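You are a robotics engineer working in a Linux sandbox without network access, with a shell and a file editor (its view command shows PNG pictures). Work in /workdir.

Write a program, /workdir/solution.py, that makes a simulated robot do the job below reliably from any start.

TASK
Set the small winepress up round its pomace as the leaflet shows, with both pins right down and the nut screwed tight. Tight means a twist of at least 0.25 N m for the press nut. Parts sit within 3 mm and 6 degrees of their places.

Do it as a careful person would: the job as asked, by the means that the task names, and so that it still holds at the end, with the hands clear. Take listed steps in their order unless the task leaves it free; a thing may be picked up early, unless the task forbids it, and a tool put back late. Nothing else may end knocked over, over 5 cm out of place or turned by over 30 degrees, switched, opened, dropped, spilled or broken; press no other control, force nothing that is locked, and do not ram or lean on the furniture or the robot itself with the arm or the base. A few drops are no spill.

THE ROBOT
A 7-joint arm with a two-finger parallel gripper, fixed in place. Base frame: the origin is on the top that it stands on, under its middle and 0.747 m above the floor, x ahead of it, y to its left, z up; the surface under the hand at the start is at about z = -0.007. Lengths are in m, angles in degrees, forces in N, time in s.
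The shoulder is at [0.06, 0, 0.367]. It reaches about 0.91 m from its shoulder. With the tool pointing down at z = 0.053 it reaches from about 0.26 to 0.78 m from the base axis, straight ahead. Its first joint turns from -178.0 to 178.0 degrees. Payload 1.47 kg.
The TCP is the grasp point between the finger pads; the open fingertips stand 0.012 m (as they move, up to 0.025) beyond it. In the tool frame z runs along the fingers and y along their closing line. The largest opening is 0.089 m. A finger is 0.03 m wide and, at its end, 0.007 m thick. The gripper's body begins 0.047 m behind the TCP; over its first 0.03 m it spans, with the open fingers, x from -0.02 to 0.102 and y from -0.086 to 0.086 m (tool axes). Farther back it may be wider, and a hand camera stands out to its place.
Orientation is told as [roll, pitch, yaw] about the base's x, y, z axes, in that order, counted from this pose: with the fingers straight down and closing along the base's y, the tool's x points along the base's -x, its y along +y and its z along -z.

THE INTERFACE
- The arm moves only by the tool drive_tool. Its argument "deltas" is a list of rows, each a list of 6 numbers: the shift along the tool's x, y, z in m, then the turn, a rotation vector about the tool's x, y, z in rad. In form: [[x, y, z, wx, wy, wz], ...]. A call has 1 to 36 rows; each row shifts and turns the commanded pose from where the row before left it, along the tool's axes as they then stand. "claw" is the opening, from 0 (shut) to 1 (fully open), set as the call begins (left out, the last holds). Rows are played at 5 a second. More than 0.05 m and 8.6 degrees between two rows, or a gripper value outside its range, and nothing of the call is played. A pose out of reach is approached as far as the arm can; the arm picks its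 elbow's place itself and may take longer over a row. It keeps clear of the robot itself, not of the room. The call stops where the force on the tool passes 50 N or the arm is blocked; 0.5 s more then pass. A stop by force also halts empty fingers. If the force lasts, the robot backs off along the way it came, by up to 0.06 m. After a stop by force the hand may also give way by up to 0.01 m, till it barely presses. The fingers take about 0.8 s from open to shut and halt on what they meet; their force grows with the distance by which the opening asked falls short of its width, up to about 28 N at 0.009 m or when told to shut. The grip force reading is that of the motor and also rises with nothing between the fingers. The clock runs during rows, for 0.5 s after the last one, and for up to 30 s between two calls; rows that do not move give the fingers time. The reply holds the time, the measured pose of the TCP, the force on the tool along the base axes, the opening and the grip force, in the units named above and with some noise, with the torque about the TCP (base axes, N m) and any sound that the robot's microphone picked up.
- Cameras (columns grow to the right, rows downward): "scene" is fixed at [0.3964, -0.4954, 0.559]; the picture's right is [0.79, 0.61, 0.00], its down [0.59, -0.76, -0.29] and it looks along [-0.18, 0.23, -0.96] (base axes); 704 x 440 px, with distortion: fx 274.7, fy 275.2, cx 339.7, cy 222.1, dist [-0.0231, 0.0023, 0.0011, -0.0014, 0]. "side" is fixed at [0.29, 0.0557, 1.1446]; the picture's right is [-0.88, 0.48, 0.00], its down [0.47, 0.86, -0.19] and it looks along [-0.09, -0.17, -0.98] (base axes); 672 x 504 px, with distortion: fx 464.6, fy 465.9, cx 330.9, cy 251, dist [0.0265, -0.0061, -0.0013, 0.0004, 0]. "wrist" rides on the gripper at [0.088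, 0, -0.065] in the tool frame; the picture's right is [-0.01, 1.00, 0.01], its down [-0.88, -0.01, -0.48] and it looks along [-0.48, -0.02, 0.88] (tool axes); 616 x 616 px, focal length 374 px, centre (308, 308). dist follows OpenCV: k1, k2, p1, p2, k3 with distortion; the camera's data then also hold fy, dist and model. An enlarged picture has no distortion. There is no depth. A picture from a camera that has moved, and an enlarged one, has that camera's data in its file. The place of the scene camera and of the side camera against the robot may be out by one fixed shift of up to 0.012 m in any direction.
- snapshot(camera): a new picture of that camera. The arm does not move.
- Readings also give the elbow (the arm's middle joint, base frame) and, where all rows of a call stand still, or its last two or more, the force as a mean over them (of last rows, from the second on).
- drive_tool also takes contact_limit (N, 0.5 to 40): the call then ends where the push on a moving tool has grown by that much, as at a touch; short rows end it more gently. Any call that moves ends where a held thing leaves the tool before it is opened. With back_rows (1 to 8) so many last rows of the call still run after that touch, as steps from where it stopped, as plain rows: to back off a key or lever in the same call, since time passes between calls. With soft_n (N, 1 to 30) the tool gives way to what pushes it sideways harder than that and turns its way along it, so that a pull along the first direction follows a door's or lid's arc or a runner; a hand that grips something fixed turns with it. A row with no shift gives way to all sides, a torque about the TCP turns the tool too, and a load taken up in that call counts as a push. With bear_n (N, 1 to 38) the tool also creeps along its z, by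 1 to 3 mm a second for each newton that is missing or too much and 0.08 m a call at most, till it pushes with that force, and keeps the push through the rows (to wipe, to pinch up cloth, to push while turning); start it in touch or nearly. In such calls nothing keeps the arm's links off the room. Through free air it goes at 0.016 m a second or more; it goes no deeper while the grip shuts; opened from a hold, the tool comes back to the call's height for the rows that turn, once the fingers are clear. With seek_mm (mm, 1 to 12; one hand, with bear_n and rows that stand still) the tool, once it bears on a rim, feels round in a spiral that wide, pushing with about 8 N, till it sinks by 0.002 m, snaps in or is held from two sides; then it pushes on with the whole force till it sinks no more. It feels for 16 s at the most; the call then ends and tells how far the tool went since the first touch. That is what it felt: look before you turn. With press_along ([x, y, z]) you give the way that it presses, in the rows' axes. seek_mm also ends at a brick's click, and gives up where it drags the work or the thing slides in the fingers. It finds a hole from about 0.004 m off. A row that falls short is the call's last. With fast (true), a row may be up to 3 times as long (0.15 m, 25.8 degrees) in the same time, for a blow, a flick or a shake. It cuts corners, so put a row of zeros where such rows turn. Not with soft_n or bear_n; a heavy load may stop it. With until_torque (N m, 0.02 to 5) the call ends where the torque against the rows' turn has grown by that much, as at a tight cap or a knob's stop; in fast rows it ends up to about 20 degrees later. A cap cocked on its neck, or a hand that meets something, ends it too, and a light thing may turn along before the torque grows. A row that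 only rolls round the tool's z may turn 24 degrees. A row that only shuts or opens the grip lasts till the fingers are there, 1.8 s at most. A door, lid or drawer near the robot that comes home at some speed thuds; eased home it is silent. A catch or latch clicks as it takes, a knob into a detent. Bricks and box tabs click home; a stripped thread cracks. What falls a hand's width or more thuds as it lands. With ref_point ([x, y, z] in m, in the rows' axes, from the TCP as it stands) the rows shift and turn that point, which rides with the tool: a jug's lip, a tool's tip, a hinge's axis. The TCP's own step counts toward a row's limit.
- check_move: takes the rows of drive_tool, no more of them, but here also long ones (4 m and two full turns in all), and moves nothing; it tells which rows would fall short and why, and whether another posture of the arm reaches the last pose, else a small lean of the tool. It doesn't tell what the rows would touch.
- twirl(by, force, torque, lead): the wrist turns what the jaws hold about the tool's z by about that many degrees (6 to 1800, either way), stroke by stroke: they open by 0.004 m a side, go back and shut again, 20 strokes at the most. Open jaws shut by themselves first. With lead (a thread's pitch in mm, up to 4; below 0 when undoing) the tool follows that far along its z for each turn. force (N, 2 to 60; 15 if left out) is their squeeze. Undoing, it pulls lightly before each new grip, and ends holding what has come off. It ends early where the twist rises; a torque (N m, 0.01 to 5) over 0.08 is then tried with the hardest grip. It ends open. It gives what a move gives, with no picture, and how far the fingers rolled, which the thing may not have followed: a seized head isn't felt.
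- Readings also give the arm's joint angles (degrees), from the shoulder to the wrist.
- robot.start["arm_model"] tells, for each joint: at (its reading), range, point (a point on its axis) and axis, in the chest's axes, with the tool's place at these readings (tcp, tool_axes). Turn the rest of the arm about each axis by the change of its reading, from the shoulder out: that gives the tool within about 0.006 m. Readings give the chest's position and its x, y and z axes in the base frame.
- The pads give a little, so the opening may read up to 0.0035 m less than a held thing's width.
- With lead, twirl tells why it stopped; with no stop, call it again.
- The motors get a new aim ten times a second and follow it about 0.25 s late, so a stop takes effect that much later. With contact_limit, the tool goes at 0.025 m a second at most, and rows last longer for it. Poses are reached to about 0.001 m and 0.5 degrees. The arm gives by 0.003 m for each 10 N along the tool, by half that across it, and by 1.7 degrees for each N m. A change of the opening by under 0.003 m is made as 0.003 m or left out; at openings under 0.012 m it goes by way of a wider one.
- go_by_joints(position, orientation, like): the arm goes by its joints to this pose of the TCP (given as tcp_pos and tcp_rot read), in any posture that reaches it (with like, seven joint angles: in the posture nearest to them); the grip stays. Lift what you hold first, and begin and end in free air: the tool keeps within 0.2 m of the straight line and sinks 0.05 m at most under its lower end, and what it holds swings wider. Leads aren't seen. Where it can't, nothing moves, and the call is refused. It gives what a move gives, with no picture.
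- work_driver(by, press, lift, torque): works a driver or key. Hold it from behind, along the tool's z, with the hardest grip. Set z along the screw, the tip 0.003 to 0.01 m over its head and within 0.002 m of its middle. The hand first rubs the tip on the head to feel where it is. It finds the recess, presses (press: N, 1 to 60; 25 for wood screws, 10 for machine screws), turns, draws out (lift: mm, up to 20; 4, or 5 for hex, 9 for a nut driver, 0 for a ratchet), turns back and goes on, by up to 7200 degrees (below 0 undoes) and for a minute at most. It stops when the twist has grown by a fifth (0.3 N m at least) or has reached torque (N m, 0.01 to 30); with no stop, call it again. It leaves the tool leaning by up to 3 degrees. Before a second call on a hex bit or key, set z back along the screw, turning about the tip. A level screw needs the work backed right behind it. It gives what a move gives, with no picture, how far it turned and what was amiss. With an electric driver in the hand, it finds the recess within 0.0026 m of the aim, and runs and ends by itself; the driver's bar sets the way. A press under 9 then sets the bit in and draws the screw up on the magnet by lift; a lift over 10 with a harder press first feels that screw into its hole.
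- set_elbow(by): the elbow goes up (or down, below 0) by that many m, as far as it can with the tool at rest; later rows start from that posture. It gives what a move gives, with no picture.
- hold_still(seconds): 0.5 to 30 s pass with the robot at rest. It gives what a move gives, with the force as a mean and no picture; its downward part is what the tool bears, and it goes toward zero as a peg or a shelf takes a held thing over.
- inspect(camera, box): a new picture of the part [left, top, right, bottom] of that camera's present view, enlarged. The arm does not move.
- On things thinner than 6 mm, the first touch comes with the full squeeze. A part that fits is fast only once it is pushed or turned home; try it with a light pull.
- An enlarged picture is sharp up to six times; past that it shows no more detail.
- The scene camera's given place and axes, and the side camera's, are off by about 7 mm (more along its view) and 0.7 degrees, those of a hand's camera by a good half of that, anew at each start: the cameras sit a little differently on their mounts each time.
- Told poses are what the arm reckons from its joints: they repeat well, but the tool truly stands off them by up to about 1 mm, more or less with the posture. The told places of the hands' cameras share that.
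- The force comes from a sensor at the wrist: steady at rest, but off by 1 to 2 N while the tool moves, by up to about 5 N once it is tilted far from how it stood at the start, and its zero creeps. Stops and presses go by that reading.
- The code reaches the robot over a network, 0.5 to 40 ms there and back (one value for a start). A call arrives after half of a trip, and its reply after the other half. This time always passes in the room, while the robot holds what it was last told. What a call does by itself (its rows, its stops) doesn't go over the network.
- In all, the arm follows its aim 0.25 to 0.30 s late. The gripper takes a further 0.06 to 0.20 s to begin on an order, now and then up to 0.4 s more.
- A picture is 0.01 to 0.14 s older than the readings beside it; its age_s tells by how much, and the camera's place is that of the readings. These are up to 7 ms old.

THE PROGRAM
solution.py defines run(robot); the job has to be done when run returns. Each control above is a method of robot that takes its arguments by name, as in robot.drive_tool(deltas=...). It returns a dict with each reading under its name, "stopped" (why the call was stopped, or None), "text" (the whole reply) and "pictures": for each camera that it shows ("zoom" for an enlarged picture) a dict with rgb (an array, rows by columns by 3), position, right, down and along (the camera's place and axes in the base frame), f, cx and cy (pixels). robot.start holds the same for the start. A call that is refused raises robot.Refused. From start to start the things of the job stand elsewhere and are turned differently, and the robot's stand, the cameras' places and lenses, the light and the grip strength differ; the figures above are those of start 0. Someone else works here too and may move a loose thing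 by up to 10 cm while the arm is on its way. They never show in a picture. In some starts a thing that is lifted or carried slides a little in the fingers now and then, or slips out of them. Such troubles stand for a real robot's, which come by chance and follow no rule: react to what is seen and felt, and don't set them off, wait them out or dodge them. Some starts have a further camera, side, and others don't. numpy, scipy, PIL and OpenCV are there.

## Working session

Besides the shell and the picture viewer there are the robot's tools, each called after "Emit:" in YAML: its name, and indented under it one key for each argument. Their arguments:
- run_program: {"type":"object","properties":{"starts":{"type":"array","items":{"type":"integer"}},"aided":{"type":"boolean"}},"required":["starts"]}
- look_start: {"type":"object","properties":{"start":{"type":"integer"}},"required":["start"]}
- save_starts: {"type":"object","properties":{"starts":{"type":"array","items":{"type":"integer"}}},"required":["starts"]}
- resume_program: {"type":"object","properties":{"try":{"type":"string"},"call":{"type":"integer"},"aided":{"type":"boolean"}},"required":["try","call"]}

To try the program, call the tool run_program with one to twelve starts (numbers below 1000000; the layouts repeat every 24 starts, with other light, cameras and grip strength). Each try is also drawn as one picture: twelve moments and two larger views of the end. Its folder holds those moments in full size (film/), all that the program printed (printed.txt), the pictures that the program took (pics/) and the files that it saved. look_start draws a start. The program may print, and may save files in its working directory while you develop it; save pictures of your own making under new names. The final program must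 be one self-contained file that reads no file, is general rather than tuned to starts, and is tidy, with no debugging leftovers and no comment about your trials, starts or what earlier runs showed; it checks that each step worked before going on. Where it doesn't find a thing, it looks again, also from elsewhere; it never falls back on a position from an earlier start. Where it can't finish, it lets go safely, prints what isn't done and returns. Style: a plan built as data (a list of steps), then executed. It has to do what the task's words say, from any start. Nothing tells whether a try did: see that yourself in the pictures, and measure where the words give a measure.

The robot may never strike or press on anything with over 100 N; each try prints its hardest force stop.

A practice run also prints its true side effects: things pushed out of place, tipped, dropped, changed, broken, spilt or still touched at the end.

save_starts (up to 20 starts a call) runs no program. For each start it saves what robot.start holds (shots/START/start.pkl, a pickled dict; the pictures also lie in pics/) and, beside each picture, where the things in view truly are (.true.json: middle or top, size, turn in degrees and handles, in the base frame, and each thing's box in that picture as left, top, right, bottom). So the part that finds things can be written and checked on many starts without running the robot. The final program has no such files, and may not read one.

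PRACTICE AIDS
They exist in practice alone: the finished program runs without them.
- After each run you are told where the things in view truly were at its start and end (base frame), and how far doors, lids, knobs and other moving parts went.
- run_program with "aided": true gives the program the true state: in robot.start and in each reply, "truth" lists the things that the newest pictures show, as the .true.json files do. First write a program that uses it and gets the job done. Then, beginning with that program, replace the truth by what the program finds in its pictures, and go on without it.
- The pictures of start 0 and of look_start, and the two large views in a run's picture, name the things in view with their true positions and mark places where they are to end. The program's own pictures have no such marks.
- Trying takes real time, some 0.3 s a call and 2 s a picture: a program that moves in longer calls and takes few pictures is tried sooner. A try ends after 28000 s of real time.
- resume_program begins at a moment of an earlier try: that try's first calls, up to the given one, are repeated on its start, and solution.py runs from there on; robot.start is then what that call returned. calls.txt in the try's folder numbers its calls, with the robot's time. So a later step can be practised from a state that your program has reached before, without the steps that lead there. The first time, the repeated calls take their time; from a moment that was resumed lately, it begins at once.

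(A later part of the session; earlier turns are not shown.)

Emit:
run_program:
  starts: [16,17,18,19,20,21,22,23]
  aided: true

```text
start 16: the program ran to its end; ended at 40 s after 24 calls; force stops 0; side effects: none; picture: runs/012_start16/film.png
truly, at the start (base frame, m): press base middle [0.275, -0.234, 0.104], turned -107.0 degrees; cage half middle [0.393, 0.006, 0.05], turned -18.0 degrees; cage half middle [0.394, -0.409, 0.05], turned 21.0 degrees; locking pin middle [0.33, -0.658, 0.059], turned -80.0 degrees; locking pin middle [0.38, -0.656, 0.059], turned -87.0 degrees; half-moon board middle [0.223, -0.019, 0.017], turned -68.0 degrees; press block middle [0.457, 0.152, 0.012], turned 58.0 degrees; half-moon board middle [0.297, 0.138, 0.017], turned 30.0 degrees; press block middle [0.165, 0.251, 0.012], turned 81.0 degrees; pressure plate middle [0.21, -0.428, 0.009], turned 150.0 degrees; press nut middle [0.195, -0.617, 0.01], turned 163.0 degrees; leaflet middle [0.618, -0.194, 0.128], turned -86.0 degrees
truly, at the end (base frame, m): press base middle [0.275, -0.234, 0.104], turned -107.0 degrees; cage half middle [0.393, 0.006, 0.05], turned -18.0 degrees; cage half middle [0.394, -0.409, 0.05], turned 21.0 degrees; locking pin middle [0.33, -0.658, 0.059], turned -80.0 degrees; locking pin middle [0.38, -0.656, 0.059], turned -87.0 degrees; half-moon board middle [0.223, -0.019, 0.017], turned -68.0 degrees; press block middle [0.457, 0.152, 0.012], turned 58.0 degrees; half-moon board middle [0.297, 0.138, 0.017], turned 30.0 degrees; press block middle [0.165, 0.251, 0.012], turned 81.0 degrees; pressure plate middle [0.21, -0.428, 0.009], turned 150.0 degrees; press nut middle [0.195, -0.617, 0.01], turned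 163.0 degrees; leaflet middle [0.618, -0.194, 0.128], turned -86.0 degrees

start 17: the program ran to its end; ended at 37 s after 24 calls; force stops 0; side effects: none; picture: runs/012_start17/film.png
truly, at the start (base frame, m): press base middle [0.39, -0.27, 0.103], turned -76.0 degrees; cage half middle [0.392, 0.019, 0.049], turned -106.0 degrees; cage half middle [0.502, -0.499, 0.049], turned 90.0 degrees; locking pin middle [0.401, -0.7, 0.058], turned -84.0 degrees; locking pin middle [0.451, -0.701, 0.058], turned -90.0 degrees; half-moon board middle [0.182, -0.082, 0.016], turned -89.0 degrees; press block middle [0.286, -0.019, 0.011], turned 22.0 degrees; half-moon board middle [0.5, 0.249, 0.016], turned 11.0 degrees; press block middle [0.299, 0.085, 0.011], turned 8.0 degrees; pressure plate middle [0.203, -0.465, 0.008], turned 30.0 degrees; press nut middle [0.277, -0.61, 0.009], turned 28.0 degrees; leaflet middle [0.687, -0.224, 0.126], turned -71.0 degrees; apple juice bottle middle [0.732, 0.259, 0.149], turned -99.0 degrees
truly, at the end (base frame, m): press base middle [0.39, -0.27, 0.103], turned -76.0 degrees; cage half middle [0.392, 0.019, 0.049], turned -106.0 degrees; cage half middle [0.502, -0.499, 0.049], turned 90.0 degrees; locking pin middle [0.401, -0.7, 0.058], turned -84.0 degrees; locking pin middle [0.451, -0.701, 0.058], turned -90.0 degrees; half-moon board middle [0.182, -0.082, 0.016], turned -89.0 degrees; press block middle [0.286, -0.019, 0.011], turned 22.0 degrees; half-moon board middle [0.5, 0.249, 0.016], turned 11.0 degrees; press block middle [0.299, 0.085, 0.011], turned 8.0 degrees; pressure plate middle [0.203, -0.465, 0.008], turned 30.0 degrees; press nut middle [0.277, -0.61, 0.009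], turned 28.0 degrees; leaflet middle [0.687, -0.224, 0.126], turned -71.0 degrees

start 18: the program ran to its end; ended at 38 s after 24 calls; force stops 0; side effects: none; picture: runs/012_start18/film.png
truly, at the start (base frame, m): press base middle [0.36, -0.048, 0.108], turned -121.0 degrees; cage half middle [0.431, 0.194, 0.054], turned -59.0 degrees; cage half middle [0.334, -0.306, 0.054], turned 178.0 degrees; locking pin middle [0.167, -0.485, 0.064], turned -105.0 degrees; locking pin middle [0.217, -0.478, 0.064], turned -107.0 degrees; half-moon board middle [0.18, 0.105, 0.022], turned -88.0 degrees; press block middle [0.435, 0.386, 0.016], turned -124.0 degrees; half-moon board middle [0.032, -0.254, 0.022], turned -4.0 degrees; press block middle [0.471, 0.473, 0.016], turned 81.0 degrees; pressure plate middle [0.056, -0.492, 0.013], turned 92.0 degrees; press nut middle [0.171, 0.267, 0.014], turned 125.0 degrees; leaflet middle [0.615, -0.141, 0.132], turned -94.0 degrees; apple juice bottle middle [0.679, 0.357, 0.154], turned -115.0 degrees
truly, at the end (base frame, m): press base middle [0.36, -0.048, 0.108], turned -121.0 degrees; cage half middle [0.431, 0.194, 0.054], turned -59.0 degrees; cage half middle [0.334, -0.306, 0.054], turned 178.0 degrees; locking pin middle [0.167, -0.485, 0.064], turned -105.0 degrees; locking pin middle [0.217, -0.478, 0.064], turned -107.0 degrees; half-moon board middle [0.18, 0.105, 0.022], turned -88.0 degrees; press block middle [0.435, 0.386, 0.016], turned -124.0 degrees; half-moon board middle [0.032, -0.254, 0.022], turned -4.0 degrees; press block middle [0.471, 0.473, 0.016], turned 81.0 degrees; pressure plate middle [0.056, -0.492, 0.013], turned 92.0 degrees; press nut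 middle [0.171, 0.267, 0.014], turned 125.0 degrees; leaflet middle [0.615, -0.141, 0.132], turned -94.0 degrees

start 19: the program ran to its end; ended at 40 s after 24 calls; force stops 0; side effects: none; picture: runs/012_start19/film.png
truly, at the start (base frame, m): press base middle [0.316, -0.231, 0.102], turned -90.0 degrees; cage half middle [0.383, 0.072, 0.048], turned -96.0 degrees; cage half middle [0.358, -0.437, 0.048], turned 177.0 degrees; locking pin middle [0.499, -0.655, 0.057], turned -72.0 degrees; locking pin middle [0.547, -0.639, 0.057], turned -72.0 degrees; half-moon board middle [0.225, -0.014, 0.015], turned -93.0 degrees; press block middle [0.305, 0.019, 0.01], turned 3.0 degrees; half-moon board middle [0.285, -0.598, 0.015], turned 114.0 degrees; press block middle [0.344, 0.255, 0.01], turned 170.0 degrees; pressure plate middle [0.185, -0.442, 0.007], turned 137.0 degrees; press nut middle [0.237, 0.137, 0.008], turned 100.0 degrees; leaflet middle [0.598, -0.17, 0.126], turned -83.0 degrees
truly, at the end (base frame, m): press base middle [0.316, -0.231, 0.102], turned -90.0 degrees; cage half middle [0.383, 0.072, 0.048], turned -96.0 degrees; cage half middle [0.358, -0.437, 0.048], turned 177.0 degrees; locking pin middle [0.499, -0.655, 0.057], turned -72.0 degrees; locking pin middle [0.547, -0.639, 0.057], turned -72.0 degrees; half-moon board middle [0.225, -0.014, 0.015], turned -93.0 degrees; press block middle [0.305, 0.019, 0.01], turned 3.0 degrees; half-moon board middle [0.285, -0.598, 0.015], turned 114.0 degrees; press block middle [0.344, 0.255, 0.01], turned 170.0 degrees; pressure plate middle [0.185, -0.442, 0.007], turned 137.0 degrees; press nut middle [0.237, 0.137, 0.008], turned 100.0 degrees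; leaflet middle [0.598, -0.17, 0.126], turned -83.0 degrees

start 20: the program ran to its end; ended at 38 s after 24 calls; force stops 0; side effects: none; picture: runs/012_start20/film.png
truly, at the start (base frame, m): press base middle [0.363, 0.029, 0.106], turned -135.0 degrees; cage half middle [0.626, 0.086, 0.052], turned -97.0 degrees; cage half middle [0.404, -0.243, 0.052], turned 49.0 degrees; locking pin middle [0.186, -0.228, 0.061], turned -111.0 degrees; locking pin middle [0.234, -0.248, 0.061], turned -147.0 degrees; half-moon board middle [0.518, 0.208, 0.019], turned -52.0 degrees; press block middle [0.556, 0.352, 0.014], turned -50.0 degrees; half-moon board middle [0.623, 0.458, 0.019], turned 96.0 degrees; press block middle [0.699, 0.307, 0.014], turned 105.0 degrees; pressure plate middle [0.203, -0.088, 0.011], turned 78.0 degrees; press nut middle [0.089, -0.21, 0.012], turned 143.0 degrees; leaflet middle [0.686, -0.208, 0.13], turned -133.0 degrees; pin block middle [0.21, -0.238, 0.017], turned -21.0 degrees
truly, at the end (base frame, m): press base middle [0.363, 0.029, 0.106], turned -135.0 degrees; cage half middle [0.626, 0.086, 0.052], turned -97.0 degrees; cage half middle [0.404, -0.243, 0.052], turned 49.0 degrees; locking pin middle [0.186, -0.228, 0.061], turned -111.0 degrees; locking pin middle [0.234, -0.248, 0.061], turned -147.0 degrees; half-moon board middle [0.518, 0.208, 0.019], turned -52.0 degrees; press block middle [0.556, 0.352, 0.014], turned -50.0 degrees; half-moon board middle [0.623, 0.458, 0.019], turned 96.0 degrees; press block middle [0.699, 0.307, 0.014], turned 105.0 degrees; pressure plate middle [0.203, -0.088, 0.011], turned 78.0 degrees; press nut middle [0.089, -0.21, 0.012], turned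 143.0 degrees; pin block middle [0.21, -0.238, 0.017], turned -21.0 degrees

start 21: the program ran to its end; ended at 37 s after 24 calls; force stops 0; side effects: none; picture: runs/012_start21/film.png
truly, at the start (base frame, m): press base middle [0.355, 0.073, 0.099], turned -98.0 degrees; cage half middle [0.455, 0.298, 0.045], turned -67.0 degrees; cage half middle [0.402, -0.221, 0.045], turned 98.0 degrees; locking pin middle [0.292, -0.43, 0.055], turned -37.0 degrees; locking pin middle [0.333, -0.402, 0.055], turned -36.0 degrees; half-moon board middle [0.322, 0.255, 0.013], turned 169.0 degrees; press block middle [0.358, 0.395, 0.007], turned -96.0 degrees; half-moon board middle [0.217, -0.194, 0.013], turned -97.0 degrees; press block middle [0.388, 0.485, 0.007], turned 51.0 degrees; pressure plate middle [0.063, -0.216, 0.004], turned 9.0 degrees; press nut middle [0.202, 0.333, 0.005], turned 40.0 degrees; leaflet middle [0.659, -0.068, 0.123], turned -113.0 degrees
truly, at the end (base frame, m): press base middle [0.355, 0.073, 0.099], turned -98.0 degrees; cage half middle [0.455, 0.298, 0.045], turned -67.0 degrees; cage half middle [0.402, -0.221, 0.045], turned 98.0 degrees; locking pin middle [0.292, -0.43, 0.055], turned -37.0 degrees; locking pin middle [0.333, -0.402, 0.055], turned -36.0 degrees; half-moon board middle [0.322, 0.255, 0.013], turned 169.0 degrees; press block middle [0.358, 0.395, 0.007], turned -96.0 degrees; half-moon board middle [0.217, -0.194, 0.013], turned -97.0 degrees; press block middle [0.388, 0.485, 0.007], turned 51.0 degrees; pressure plate middle [0.063, -0.216, 0.004], turned 9.0 degrees; press nut middle [0.202, 0.333, 0.005], turned 40.0 degrees; leaflet middle [0.659, -0.068, 0.123],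 turned -113.0 degrees

start 22: the program ran to its end; ended at 36 s after 24 calls; force stops 0; side effects: none; picture: runs/012_start22/film.png
truly, at the start (base frame, m): press base middle [0.462, -0.005, 0.102], turned -153.0 degrees; cage half middle [0.647, 0.214, 0.048], turned -138.0 degrees; cage half middle [0.362, -0.2, 0.048], turned 138.0 degrees; locking pin middle [0.198, -0.314, 0.057], turned -77.0 degrees; locking pin middle [0.249, -0.327, 0.057], turned -125.0 degrees; half-moon board middle [0.494, 0.277, 0.015], turned -132.0 degrees; press block middle [0.501, 0.396, 0.01], turned 175.0 degrees; half-moon board middle [0.154, -0.167, 0.015], turned 115.0 degrees; press block middle [0.688, 0.091, 0.01], turned -62.0 degrees; pressure plate middle [0.305, 0.212, 0.007], turned -53.0 degrees; press nut middle [0.754, 0.463, 0.008], turned 148.0 degrees
truly, at the end (base frame, m): press base middle [0.462, -0.005, 0.102], turned -153.0 degrees; cage half middle [0.647, 0.214, 0.048], turned -138.0 degrees; cage half middle [0.362, -0.2, 0.048], turned 138.0 degrees; locking pin middle [0.198, -0.314, 0.057], turned -77.0 degrees; locking pin middle [0.249, -0.327, 0.057], turned -125.0 degrees; half-moon board middle [0.494, 0.277, 0.015], turned -132.0 degrees; press block middle [0.501, 0.396, 0.01], turned 175.0 degrees; half-moon board middle [0.154, -0.167, 0.015], turned 115.0 degrees; press block middle [0.688, 0.091, 0.01], turned -62.0 degrees; pressure plate middle [0.305, 0.212, 0.007], turned -53.0 degrees; press nut middle [0.754, 0.463, 0.008], turned 148.0 degrees; leaflet middle [0.724, -0.168, 0.125], turned -134.0 degrees

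start 23: the program ran to its end; ended at 38 s after 24 calls; force stops 0; side effects: none; picture: runs/012_start23/film.png
truly, at the start (base frame, m): press base middle [0.238, -0.227, 0.109], turned -138.0 degrees; cage half middle [0.479, -0.065, 0.055], turned 138.0 degrees; cage half middle [0.134, -0.424, 0.055], turned 56.0 degrees; locking pin middle [0.015, -0.521, 0.064], turned -127.0 degrees; locking pin middle [0.034, -0.567, 0.064], turned -176.0 degrees; half-moon board middle [0.247, 0.028, 0.022], turned -140.0 degrees; press block middle [0.422, 0.122, 0.017], turned -34.0 degrees; half-moon board middle [-0.09, -0.366, 0.022], turned -164.0 degrees; press block middle [0.635, 0.045, 0.017], turned 93.0 degrees; pressure plate middle [0.005, -0.238, 0.014], turned 143.0 degrees; press nut middle [0.338, 0.155, 0.015], turned -123.0 degrees; leaflet middle [0.562, -0.373, 0.132], turned -131.0 degrees; pin block middle [0.025, -0.545, 0.02], turned -72.0 degrees
truly, at the end (base frame, m): press base middle [0.238, -0.227, 0.109], turned -138.0 degrees; cage half middle [0.479, -0.065, 0.055], turned 138.0 degrees; cage half middle [0.134, -0.424, 0.055], turned 56.0 degrees; locking pin middle [0.015, -0.521, 0.064], turned -127.0 degrees; locking pin middle [0.034, -0.567, 0.064], turned -176.0 degrees; half-moon board middle [0.247, 0.028, 0.022], turned -140.0 degrees; press block middle [0.422, 0.122, 0.017], turned -34.0 degrees; half-moon board middle [-0.09, -0.366, 0.022], turned -164.0 degrees; press block middle [0.635, 0.045, 0.017], turned 93.0 degrees; pressure plate middle [0.005, -0.238, 0.014], turned 143.0 degrees; press nut middle [0.338, 0.155, 0.015], turned -123.0 degrees; leaflet middle [0.562, -0.373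, 0.132], turned -131.0 degrees
```

```bash
cd /workdir && ls -la . src dev && cat src/a_geom.py src/b_models.py
```

```text
.:
total 64
drwxr-xr-x  8 agent agent  4096 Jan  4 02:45 .
drwxr-xr-x 22 root  root   4096 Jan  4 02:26 ..
drwxr-xr-x  2 agent agent  4096 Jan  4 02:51 dev
drwxr-xr-x  2 agent agent  4096 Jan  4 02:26 pics
drwxr-xr-x 32 agent agent  4096 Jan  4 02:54 runs
drwxr-xr-x 36 agent agent  4096 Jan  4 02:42 shots
-rw-r--r--  1 agent agent 27596 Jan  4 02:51 solution.py
drwxr-xr-x  2 agent agent  4096 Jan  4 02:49 src
drwxr-xr-x  3 agent agent  4096 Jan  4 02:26 start0

dev:
total 19452
drwxr-xr-x 2 agent agent    4096 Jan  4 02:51 .
drwxr-xr-x 8 agent agent    4096 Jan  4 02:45 ..
-rw-r--r-- 1 agent agent 2717667 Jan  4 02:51 a.png
-rw-r--r-- 1 agent agent 2393218 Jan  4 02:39 b.png
-rw-r--r-- 1 agent agent    1510 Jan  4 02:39 cal0.py
-rw-r--r-- 1 agent agent    1468 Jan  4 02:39 cal1.py
-rw-r--r-- 1 agent agent    3234 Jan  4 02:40 cams.pkl
-rw-r--r-- 1 agent agent    4670 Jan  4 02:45 dims.py
-rw-r--r-- 1 agent agent     986 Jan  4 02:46 dims2.py
-rw-r--r-- 1 agent agent  205538 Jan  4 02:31 lay.png
-rw-r--r-- 1 agent agent    1655 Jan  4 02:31 lay.py
-rw-r--r-- 1 agent agent 2926771 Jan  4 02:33 leaf.png
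-rw-r--r-- 1 agent agent    3452 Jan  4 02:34 lib0.py
-rw-r--r-- 1 agent agent  665657 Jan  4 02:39 m.pkl
-rw-r--r-- 1 agent agent    2411 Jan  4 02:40 meas.py
-rw-r--r-- 1 agent agent     560 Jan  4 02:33 mont.py
-rw-r--r-- 1 agent agent 5527560 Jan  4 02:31 scenes0.png
-rw-r--r-- 1 agent agent 5395254 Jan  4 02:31 scenes1.png
-rw-r--r-- 1 agent agent     608 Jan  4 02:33 t1.py
-rw-r--r-- 1 agent agent    1798 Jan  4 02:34 t2.py
-rw-r--r-- 1 agent agent     765 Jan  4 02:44 t3.py
-rw-r--r-- 1 agent agent    1177 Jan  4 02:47 t4.py
-rw-r--r-- 1 agent agent    1154 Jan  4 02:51 t5.py

src:
total 40
drwxr-xr-x 2 agent agent 4096 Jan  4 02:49 .
drwxr-xr-x 8 agent agent 4096 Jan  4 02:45 ..
-rw-r--r-- 1 agent agent 7184 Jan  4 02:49 a_geom.py
-rw-r--r-- 1 agent agent 4442 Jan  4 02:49 b_models.py
-rw-r--r-- 1 agent agent 7673 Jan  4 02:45 c_view.py
-rw-r--r-- 1 agent agent 7143 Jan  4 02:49 e_arm.py
"""Sets the small winepress up round its pomace: cage halves, pins, boards, blocks, plate and nut.

Every part has a model made of convex solids. The hand camera finds a part by laying the model's
edges over its pictures; the same models keep the hand clear of things. Poses are 4 x 4 matrices
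in the robot's base frame, lengths are in metres (shapes in millimetres), angles in degrees.
"""
import itertools
from dataclasses import dataclass, field
from functools import lru_cache

import cv2
import numpy as np
from scipy.optimize import least_squares
from scipy.spatial import ConvexHull, cKDTree
from scipy.spatial.transform import Rotation

MM = 0.001


class Trouble(Exception):
    """A step did not go as it should."""


# ---------------------------------------------------------------- poses

def shift(x=0.0, y=0.0, z=0.0):
    pose = np.eye(4)
    pose[:3, 3] = x, y, z
    return pose


def turn(axis, degrees):
    i, j = {"x": (1, 2), "y": (2, 0), "z": (0, 1)}[axis]
    pose = np.eye(4)
    pose[i, i] = pose[j, j] = np.cos(np.radians(degrees))
    pose[j, i] = np.sin(np.radians(degrees))
    pose[i, j] = -pose[j, i]
    return pose


def from_twist(twist):
    """The pose that has this shift and rotation vector."""
    pose = shift(*twist[:3])
    pose[:3, :3] = Rotation.from_rotvec(twist[3:]).as_matrix()
    return pose


def to_twist(pose):
    return np.r_[pose[:3, 3], Rotation.from_matrix(pose[:3, :3]).as_rotvec()]


def inverse(pose):
    back = np.eye(4)
    back[:3, :3] = pose[:3, :3].T
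    back[:3, 3] = -pose[:3, 3] @ pose[:3, :3]
    return back


def apply(pose, points):
    return np.asarray(points) @ pose[:3, :3].T + pose[:3, 3]


def norm(vectors):
    return np.linalg.norm(vectors, axis=-1)


def unit(vectors):
    return vectors / np.maximum(norm(vectors), 1e-12)[..., None]


def wrap(degrees):
    return (degrees + 180.0) % 360.0 - 180.0


def bearing(vector):
    return np.degrees(np.arctan2(vector[1], vector[0]))


def yaw_of(pose):
    return bearing(pose[:, 0])


def tilt_of(pose):
    return np.degrees(np.arccos(np.clip(pose[2, 2], -1, 1)))


def apart(a, b):
    """The distance and the angle between two poses."""
    twist = to_twist(inverse(a) @ b)
    return norm(twist[:3]), np.degrees(norm(twist[3:]))


def thinned(points, cell):
    """Indices of about one point in each cell."""
    return np.unique(np.round(points / cell).astype(int), axis=0, return_index=True)[1]


# ---------------------------------------------------------------- shapes

def box(xs, ys, zs):
    return np.array(list(itertools.product(xs, ys, zs)), float)


def arc(radius, z, x=0.0, y=0.0, start=0.0, end=360.0, sides=24):
    angles = np.radians(np.linspace(start, end, sides + 1))
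    return np.c_[x + radius * np.cos(angles), y + radius * np.sin(angles), np.full(sides + 1, z)]


def lathe(profile, x=0.0, y=0.0, sides=20):
    return np.vstack([arc(radius, z, x, y, sides=sides)[:-1] for radius, z in profile])


def ball(radius, x, z):
    angles = np.radians(np.arange(-78.75, 90, 22.5))
    return lathe(zip(radius * np.cos(angles), z + radius * np.sin(angles)), x, sides=14)


class Shape:
    """Convex solids (paint, corners), sampled along their edges and faces.

    lines are further edges that lie in level faces; fillers are solids without edges to go by.
    """

    def __init__(self, solids, lines=(), fillers=(), step=2.5):
        self.hulls, edges, skin = [], [], []
        for index, (paint, corners) in enumerate([*solids, *fillers]):
            hull = ConvexHull(corners * MM)
            self.hulls.append(planes_of(hull))
            edges += [(index, *edge) for edge in self._edges(hull) if index < len(solids)]
            skin += [(paint, *spot) for spot in self._skin(hull, 1.5 * step * MM)]
        up = np.array([0.0, 0.0, 1.0])
        edges += [(-1, a * MM, b * MM, up, up) for line in lines for a, b in zip(line, line[1:])]
        samples = []
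        for owner, a, b, left, right in edges:
            count = max(1, round(norm(b - a) / (step * MM)))
            samples += [np.r_[a + (b - a) * (k + 0.5) / count, unit(b - a), left, right, norm(b - a) / count, owner]
                        for k in range(count)]
        samples = np.array(samples)
        samples = samples[self.distance(samples[:, :3]) > -0.2 * MM]
        self.points, self.tangents, self.left, self.right = np.split(samples[:, :12], 4, axis=1)
        self.lengths = samples[:, 12]
        self.sharp = (samples[:, 13] < 0) | ((self.left * self.right).sum(1) < 0.75)
        paints, spots, normals = map(np.array, zip(*skin))
        keep = thinned(spots, 1.5 * step * MM)
        keep = keep[self.distance(spots[keep]) > -0.2 * MM]
        self.paints, self.spots, self.normals = paints[keep], spots[keep], normals[keep]
        rims = self.points[self.sharp]
        self.cloud = np.vstack([self.spots, rims[thinned(rims, step * MM)]])
        self.middle = (self.cloud.min(0) + self.cloud.max(0)) / 2
        self.radius = norm(self.cloud - self.middle).max()

    @staticmethod
    def _edges(hull):
        for face, others in enumerate(hull.neighbors):
            for corner, other in enumerate(others):
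                left, right = hull.equations[[face, other], :3]
                if other > face and left @ right < 0.9999:
                    yield (*hull.points[np.delete(hull.simplices[face], corner)], left, right)

    @staticmethod
    def _skin(hull, step):
        for corners, plane in zip(hull.points[hull.simplices], hull.equations):
            count = int(np.ceil(norm(np.cross(*(corners[1:] - corners[0]))) / step ** 2))
            weights = (0.3 + np.outer(np.arange(count), [0.7549, 0.5698])) % 1
            weights = np.where(weights.sum(1, keepdims=True) > 1, 1 - weights, weights)
            for spot in corners[0] + weights @ (corners[1:] - corners[0]):
                yield spot, plane[:3]

    def distance(self, points):
        return hull_distance(self.hulls, points)

    def outline(self, eye):
        """Which edge samples face this eye, and which of them lie on a solid's silhouette."""
        sight = eye - self.points
        left, right = (sight * self.left).sum(1) > 0, (sight * self.right).sum(1) > 0
        return (left != right) | (left & right & self.sharp), left != right


def planes_of(hull):
    return np.unique(hull.equations.round(6), axis=0)


def hull_distance(hulls, points):
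    """How far the points lie outside the nearest convex hull, at least."""
    return np.min([(planes[:, :3] @ points.T + planes[:, 3:]).max(0) for planes in hulls], axis=0)


def hidden(hulls, points, eye, margin=-0.3 * MM):
    """Which points lie behind one of the convex hulls, grown by the margin."""
    behind = np.zeros(len(points), bool)
    for planes in hulls:
        here = planes[:, :3] @ points.T + planes[:, 3:] - margin
        there = (planes[:, :3] @ eye + planes[:, 3] - margin)[:, None]
        crossing = np.abs(here) / (np.abs(here) + np.abs(there) + 1e-12)
        enter = np.where(here > 0, np.where(there > 0, 2.0, crossing), 0.0).max(0)
        leave = np.where((here <= 0) & (there > 0), crossing, 1.0).min(0)
        behind |= enter < leave
    return behind


# ---------------------------------------------------------------- the hand

DOWN = turn("y", 180)
WIDEST = 89.0
FINGER_HULLS = 10


def fingertip(opening):
    """How far the fingertips stand beyond the TCP (mm) at this opening (mm): they swing on 55 mm links."""
    return np.sqrt(55.0 ** 2 - (opening / 2 - 9.0) ** 2) - 30.0


@lru_cache(maxsize=None)
def hand_solids(opening):
    """Corners of the fingers, the palm, the wrist and the camera in the tool's axes (mm)."""
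    half, tip = opening / 2, fingertip(opening)
    swing = np.degrees(np.arcsin(35.5 / 55) - np.arcsin((half - 9) / 55))
    joint = box([-15, 15], [half + 6, half + 18], [tip - 52, tip - 41])
    knuckle = [[x, y, z] for x in (-7, 7) for y, z in ((0, -6), (50, 13), (53, 22), (42, 45), (31, 38))]
    finger = [box([-16, 16], [half, half + 7], [tip - 40, tip]),
              box([-9, 9], [half + 7, half + 14], [tip - 42, tip - 8.5]),
              np.vstack([joint, joint + [0, 15, -15]]),
              np.vstack([joint, box([-15, 15], [14, 26], [-76])]),
              apply(turn("x", swing), knuckle) + [0, 35, -91]]
    palm = np.vstack([box([-23, 23], [-52, 52], [-47]), box([-38, 38], [-50, 50], [-130, -150])])
    camera = box([70, 116], [-20, 20], [-104, -63])
    bracket = np.vstack([box([30], [-8, 8], [-135, -115]), box([85], [-12, 12], [-100, -80])])
    return (finger + [corners * [1, -1, 1] for corners in finger]
            + [palm, camera, bracket, box([-59, -30], [-18, 18], [-123, -81]), box([-42, 42], [-42, 42], [-250, -150])])


@lru_cache(maxsize=None)
def hand_hulls(opening):
    return [planes_of(ConvexHull(corners * MM)) for corners in hand_solids(opening)]


# ---------------------------------------------------------------- the parts

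TRAY_FLOOR, POMACE_TOP, SPINDLE_TOP, SOCKET_X = 44.0, 119.5, 218.0, 85.0
HALF_HEIGHT, TOP_LUG = 110.0, 99.5
PIN_SHAFT, PIN_LENGTH = 96.0, 119.0
BOARD_HEIGHT, BLOCK_HEIGHT, BLOCK_X, PLATE_HEIGHT = 15.5, 34.0, 28.0, 28.0


def base_shape():
    sockets = (SOCKET_X, -SOCKET_X)
    solids = [("steel", lathe([(7, POMACE_TOP), (7, 212.5), (4.1, SPINDLE_TOP)]))]
    solids += [("red", lathe([(8.9, TRAY_FLOOR - 1), (8.9, 60.8)], x)) for x in sockets]
    solids += [("red", box([9 * side, 12 * side], [111, 137.6], [40, 52.8])) for side in (1, -1)]
    lines = [arc(radius, 58.7, start=95, end=445, sides=72) for radius in (113, 107.8)]
    lines += [arc(54.8, POMACE_TOP, sides=36)] + [arc(3.5, 60.8, x, sides=12) for x in sockets]
    fillers = [("red", lathe([(113, 40), (113, TRAY_FLOOR)], sides=36)),
               ("wood", lathe([(57, TRAY_FLOOR), (57, 105), (54.6, POMACE_TOP)], sides=24))]
    fillers += [("red", np.vstack([arc(radius, z, start=a, end=a + 15, sides=1) for radius in (108.8, 113)
                                   for z in (TRAY_FLOOR, 58.6)])) for a in np.arange(97.5, 440, 15)]
    return Shape(solids, lines, fillers, step=3.0)


def half_shape():
    stave = np.vstack([box([62], [-9.4, 9.4], [0, HALF_HEIGHT]), box([70.2], [-10.5, 10.5], [0, HALF_HEIGHT])])
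    lugs = [(SOCKET_X, 24.8), (SOCKET_X, 90.0), (-SOCKET_X, 34.4), (-SOCKET_X, TOP_LUG)]
    solids = [("wood", apply(turn("z", angle), stave)) for angle in range(10, 180, 20)]
    solids += [("red", lathe([(8.7, z - 6.5), (8.7, z)], x)) for x, z in lugs]
    return Shape(solids, [arc(3.7, z, x, sides=12) for x, z in lugs], step=3.0)


def board_shape():
    outline = [np.vstack([arc(57.9, z, start=1, end=179, sides=18)]) for z in (0, BOARD_HEIGHT)]
    knob = lathe([(7.5, BOARD_HEIGHT), (7.5, 42.1), (5.6, 45)], y=38)
    return Shape([("wood", np.vstack(outline)), ("knob", knob)], [arc(9, BOARD_HEIGHT, start=10, end=170, sides=8)])


def nut_shape():
    bar = apply(turn("y", 90), lathe([(5.7, -54), (5.7, 54)], -21, sides=14))
    solids = [lathe([(16, 0), (16, 28)], sides=24), bar, ball(9.6, 54, 21), ball(9.6, -54, 21)]
    return Shape([("red", corners) for corners in solids], [arc(7.3, 28)])


def pin_shape():
    return Shape([("steel", lathe([(1.5, 0), (3, 4), (3, PIN_SHAFT)], sides=14)),
                  ("brass", lathe([(5.5, PIN_SHAFT), (8, 98.1), (8, 116.2), (6.2, PIN_LENGTH)]))])


def plate_shape():
    return Shape([("grey", lathe([(48, 0), (48, 6)], sides=48)),
                  ("grey", lathe([(15.5, 6), (15.5, PLATE_HEIGHT)], sides=24))], [arc(7.9, PLATE_HEIGHT)])


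def wooden_box(x, y, z):
    return Shape([("wood", box([-x / 2, x / 2], [-y / 2, y / 2], [0, z]))])
```

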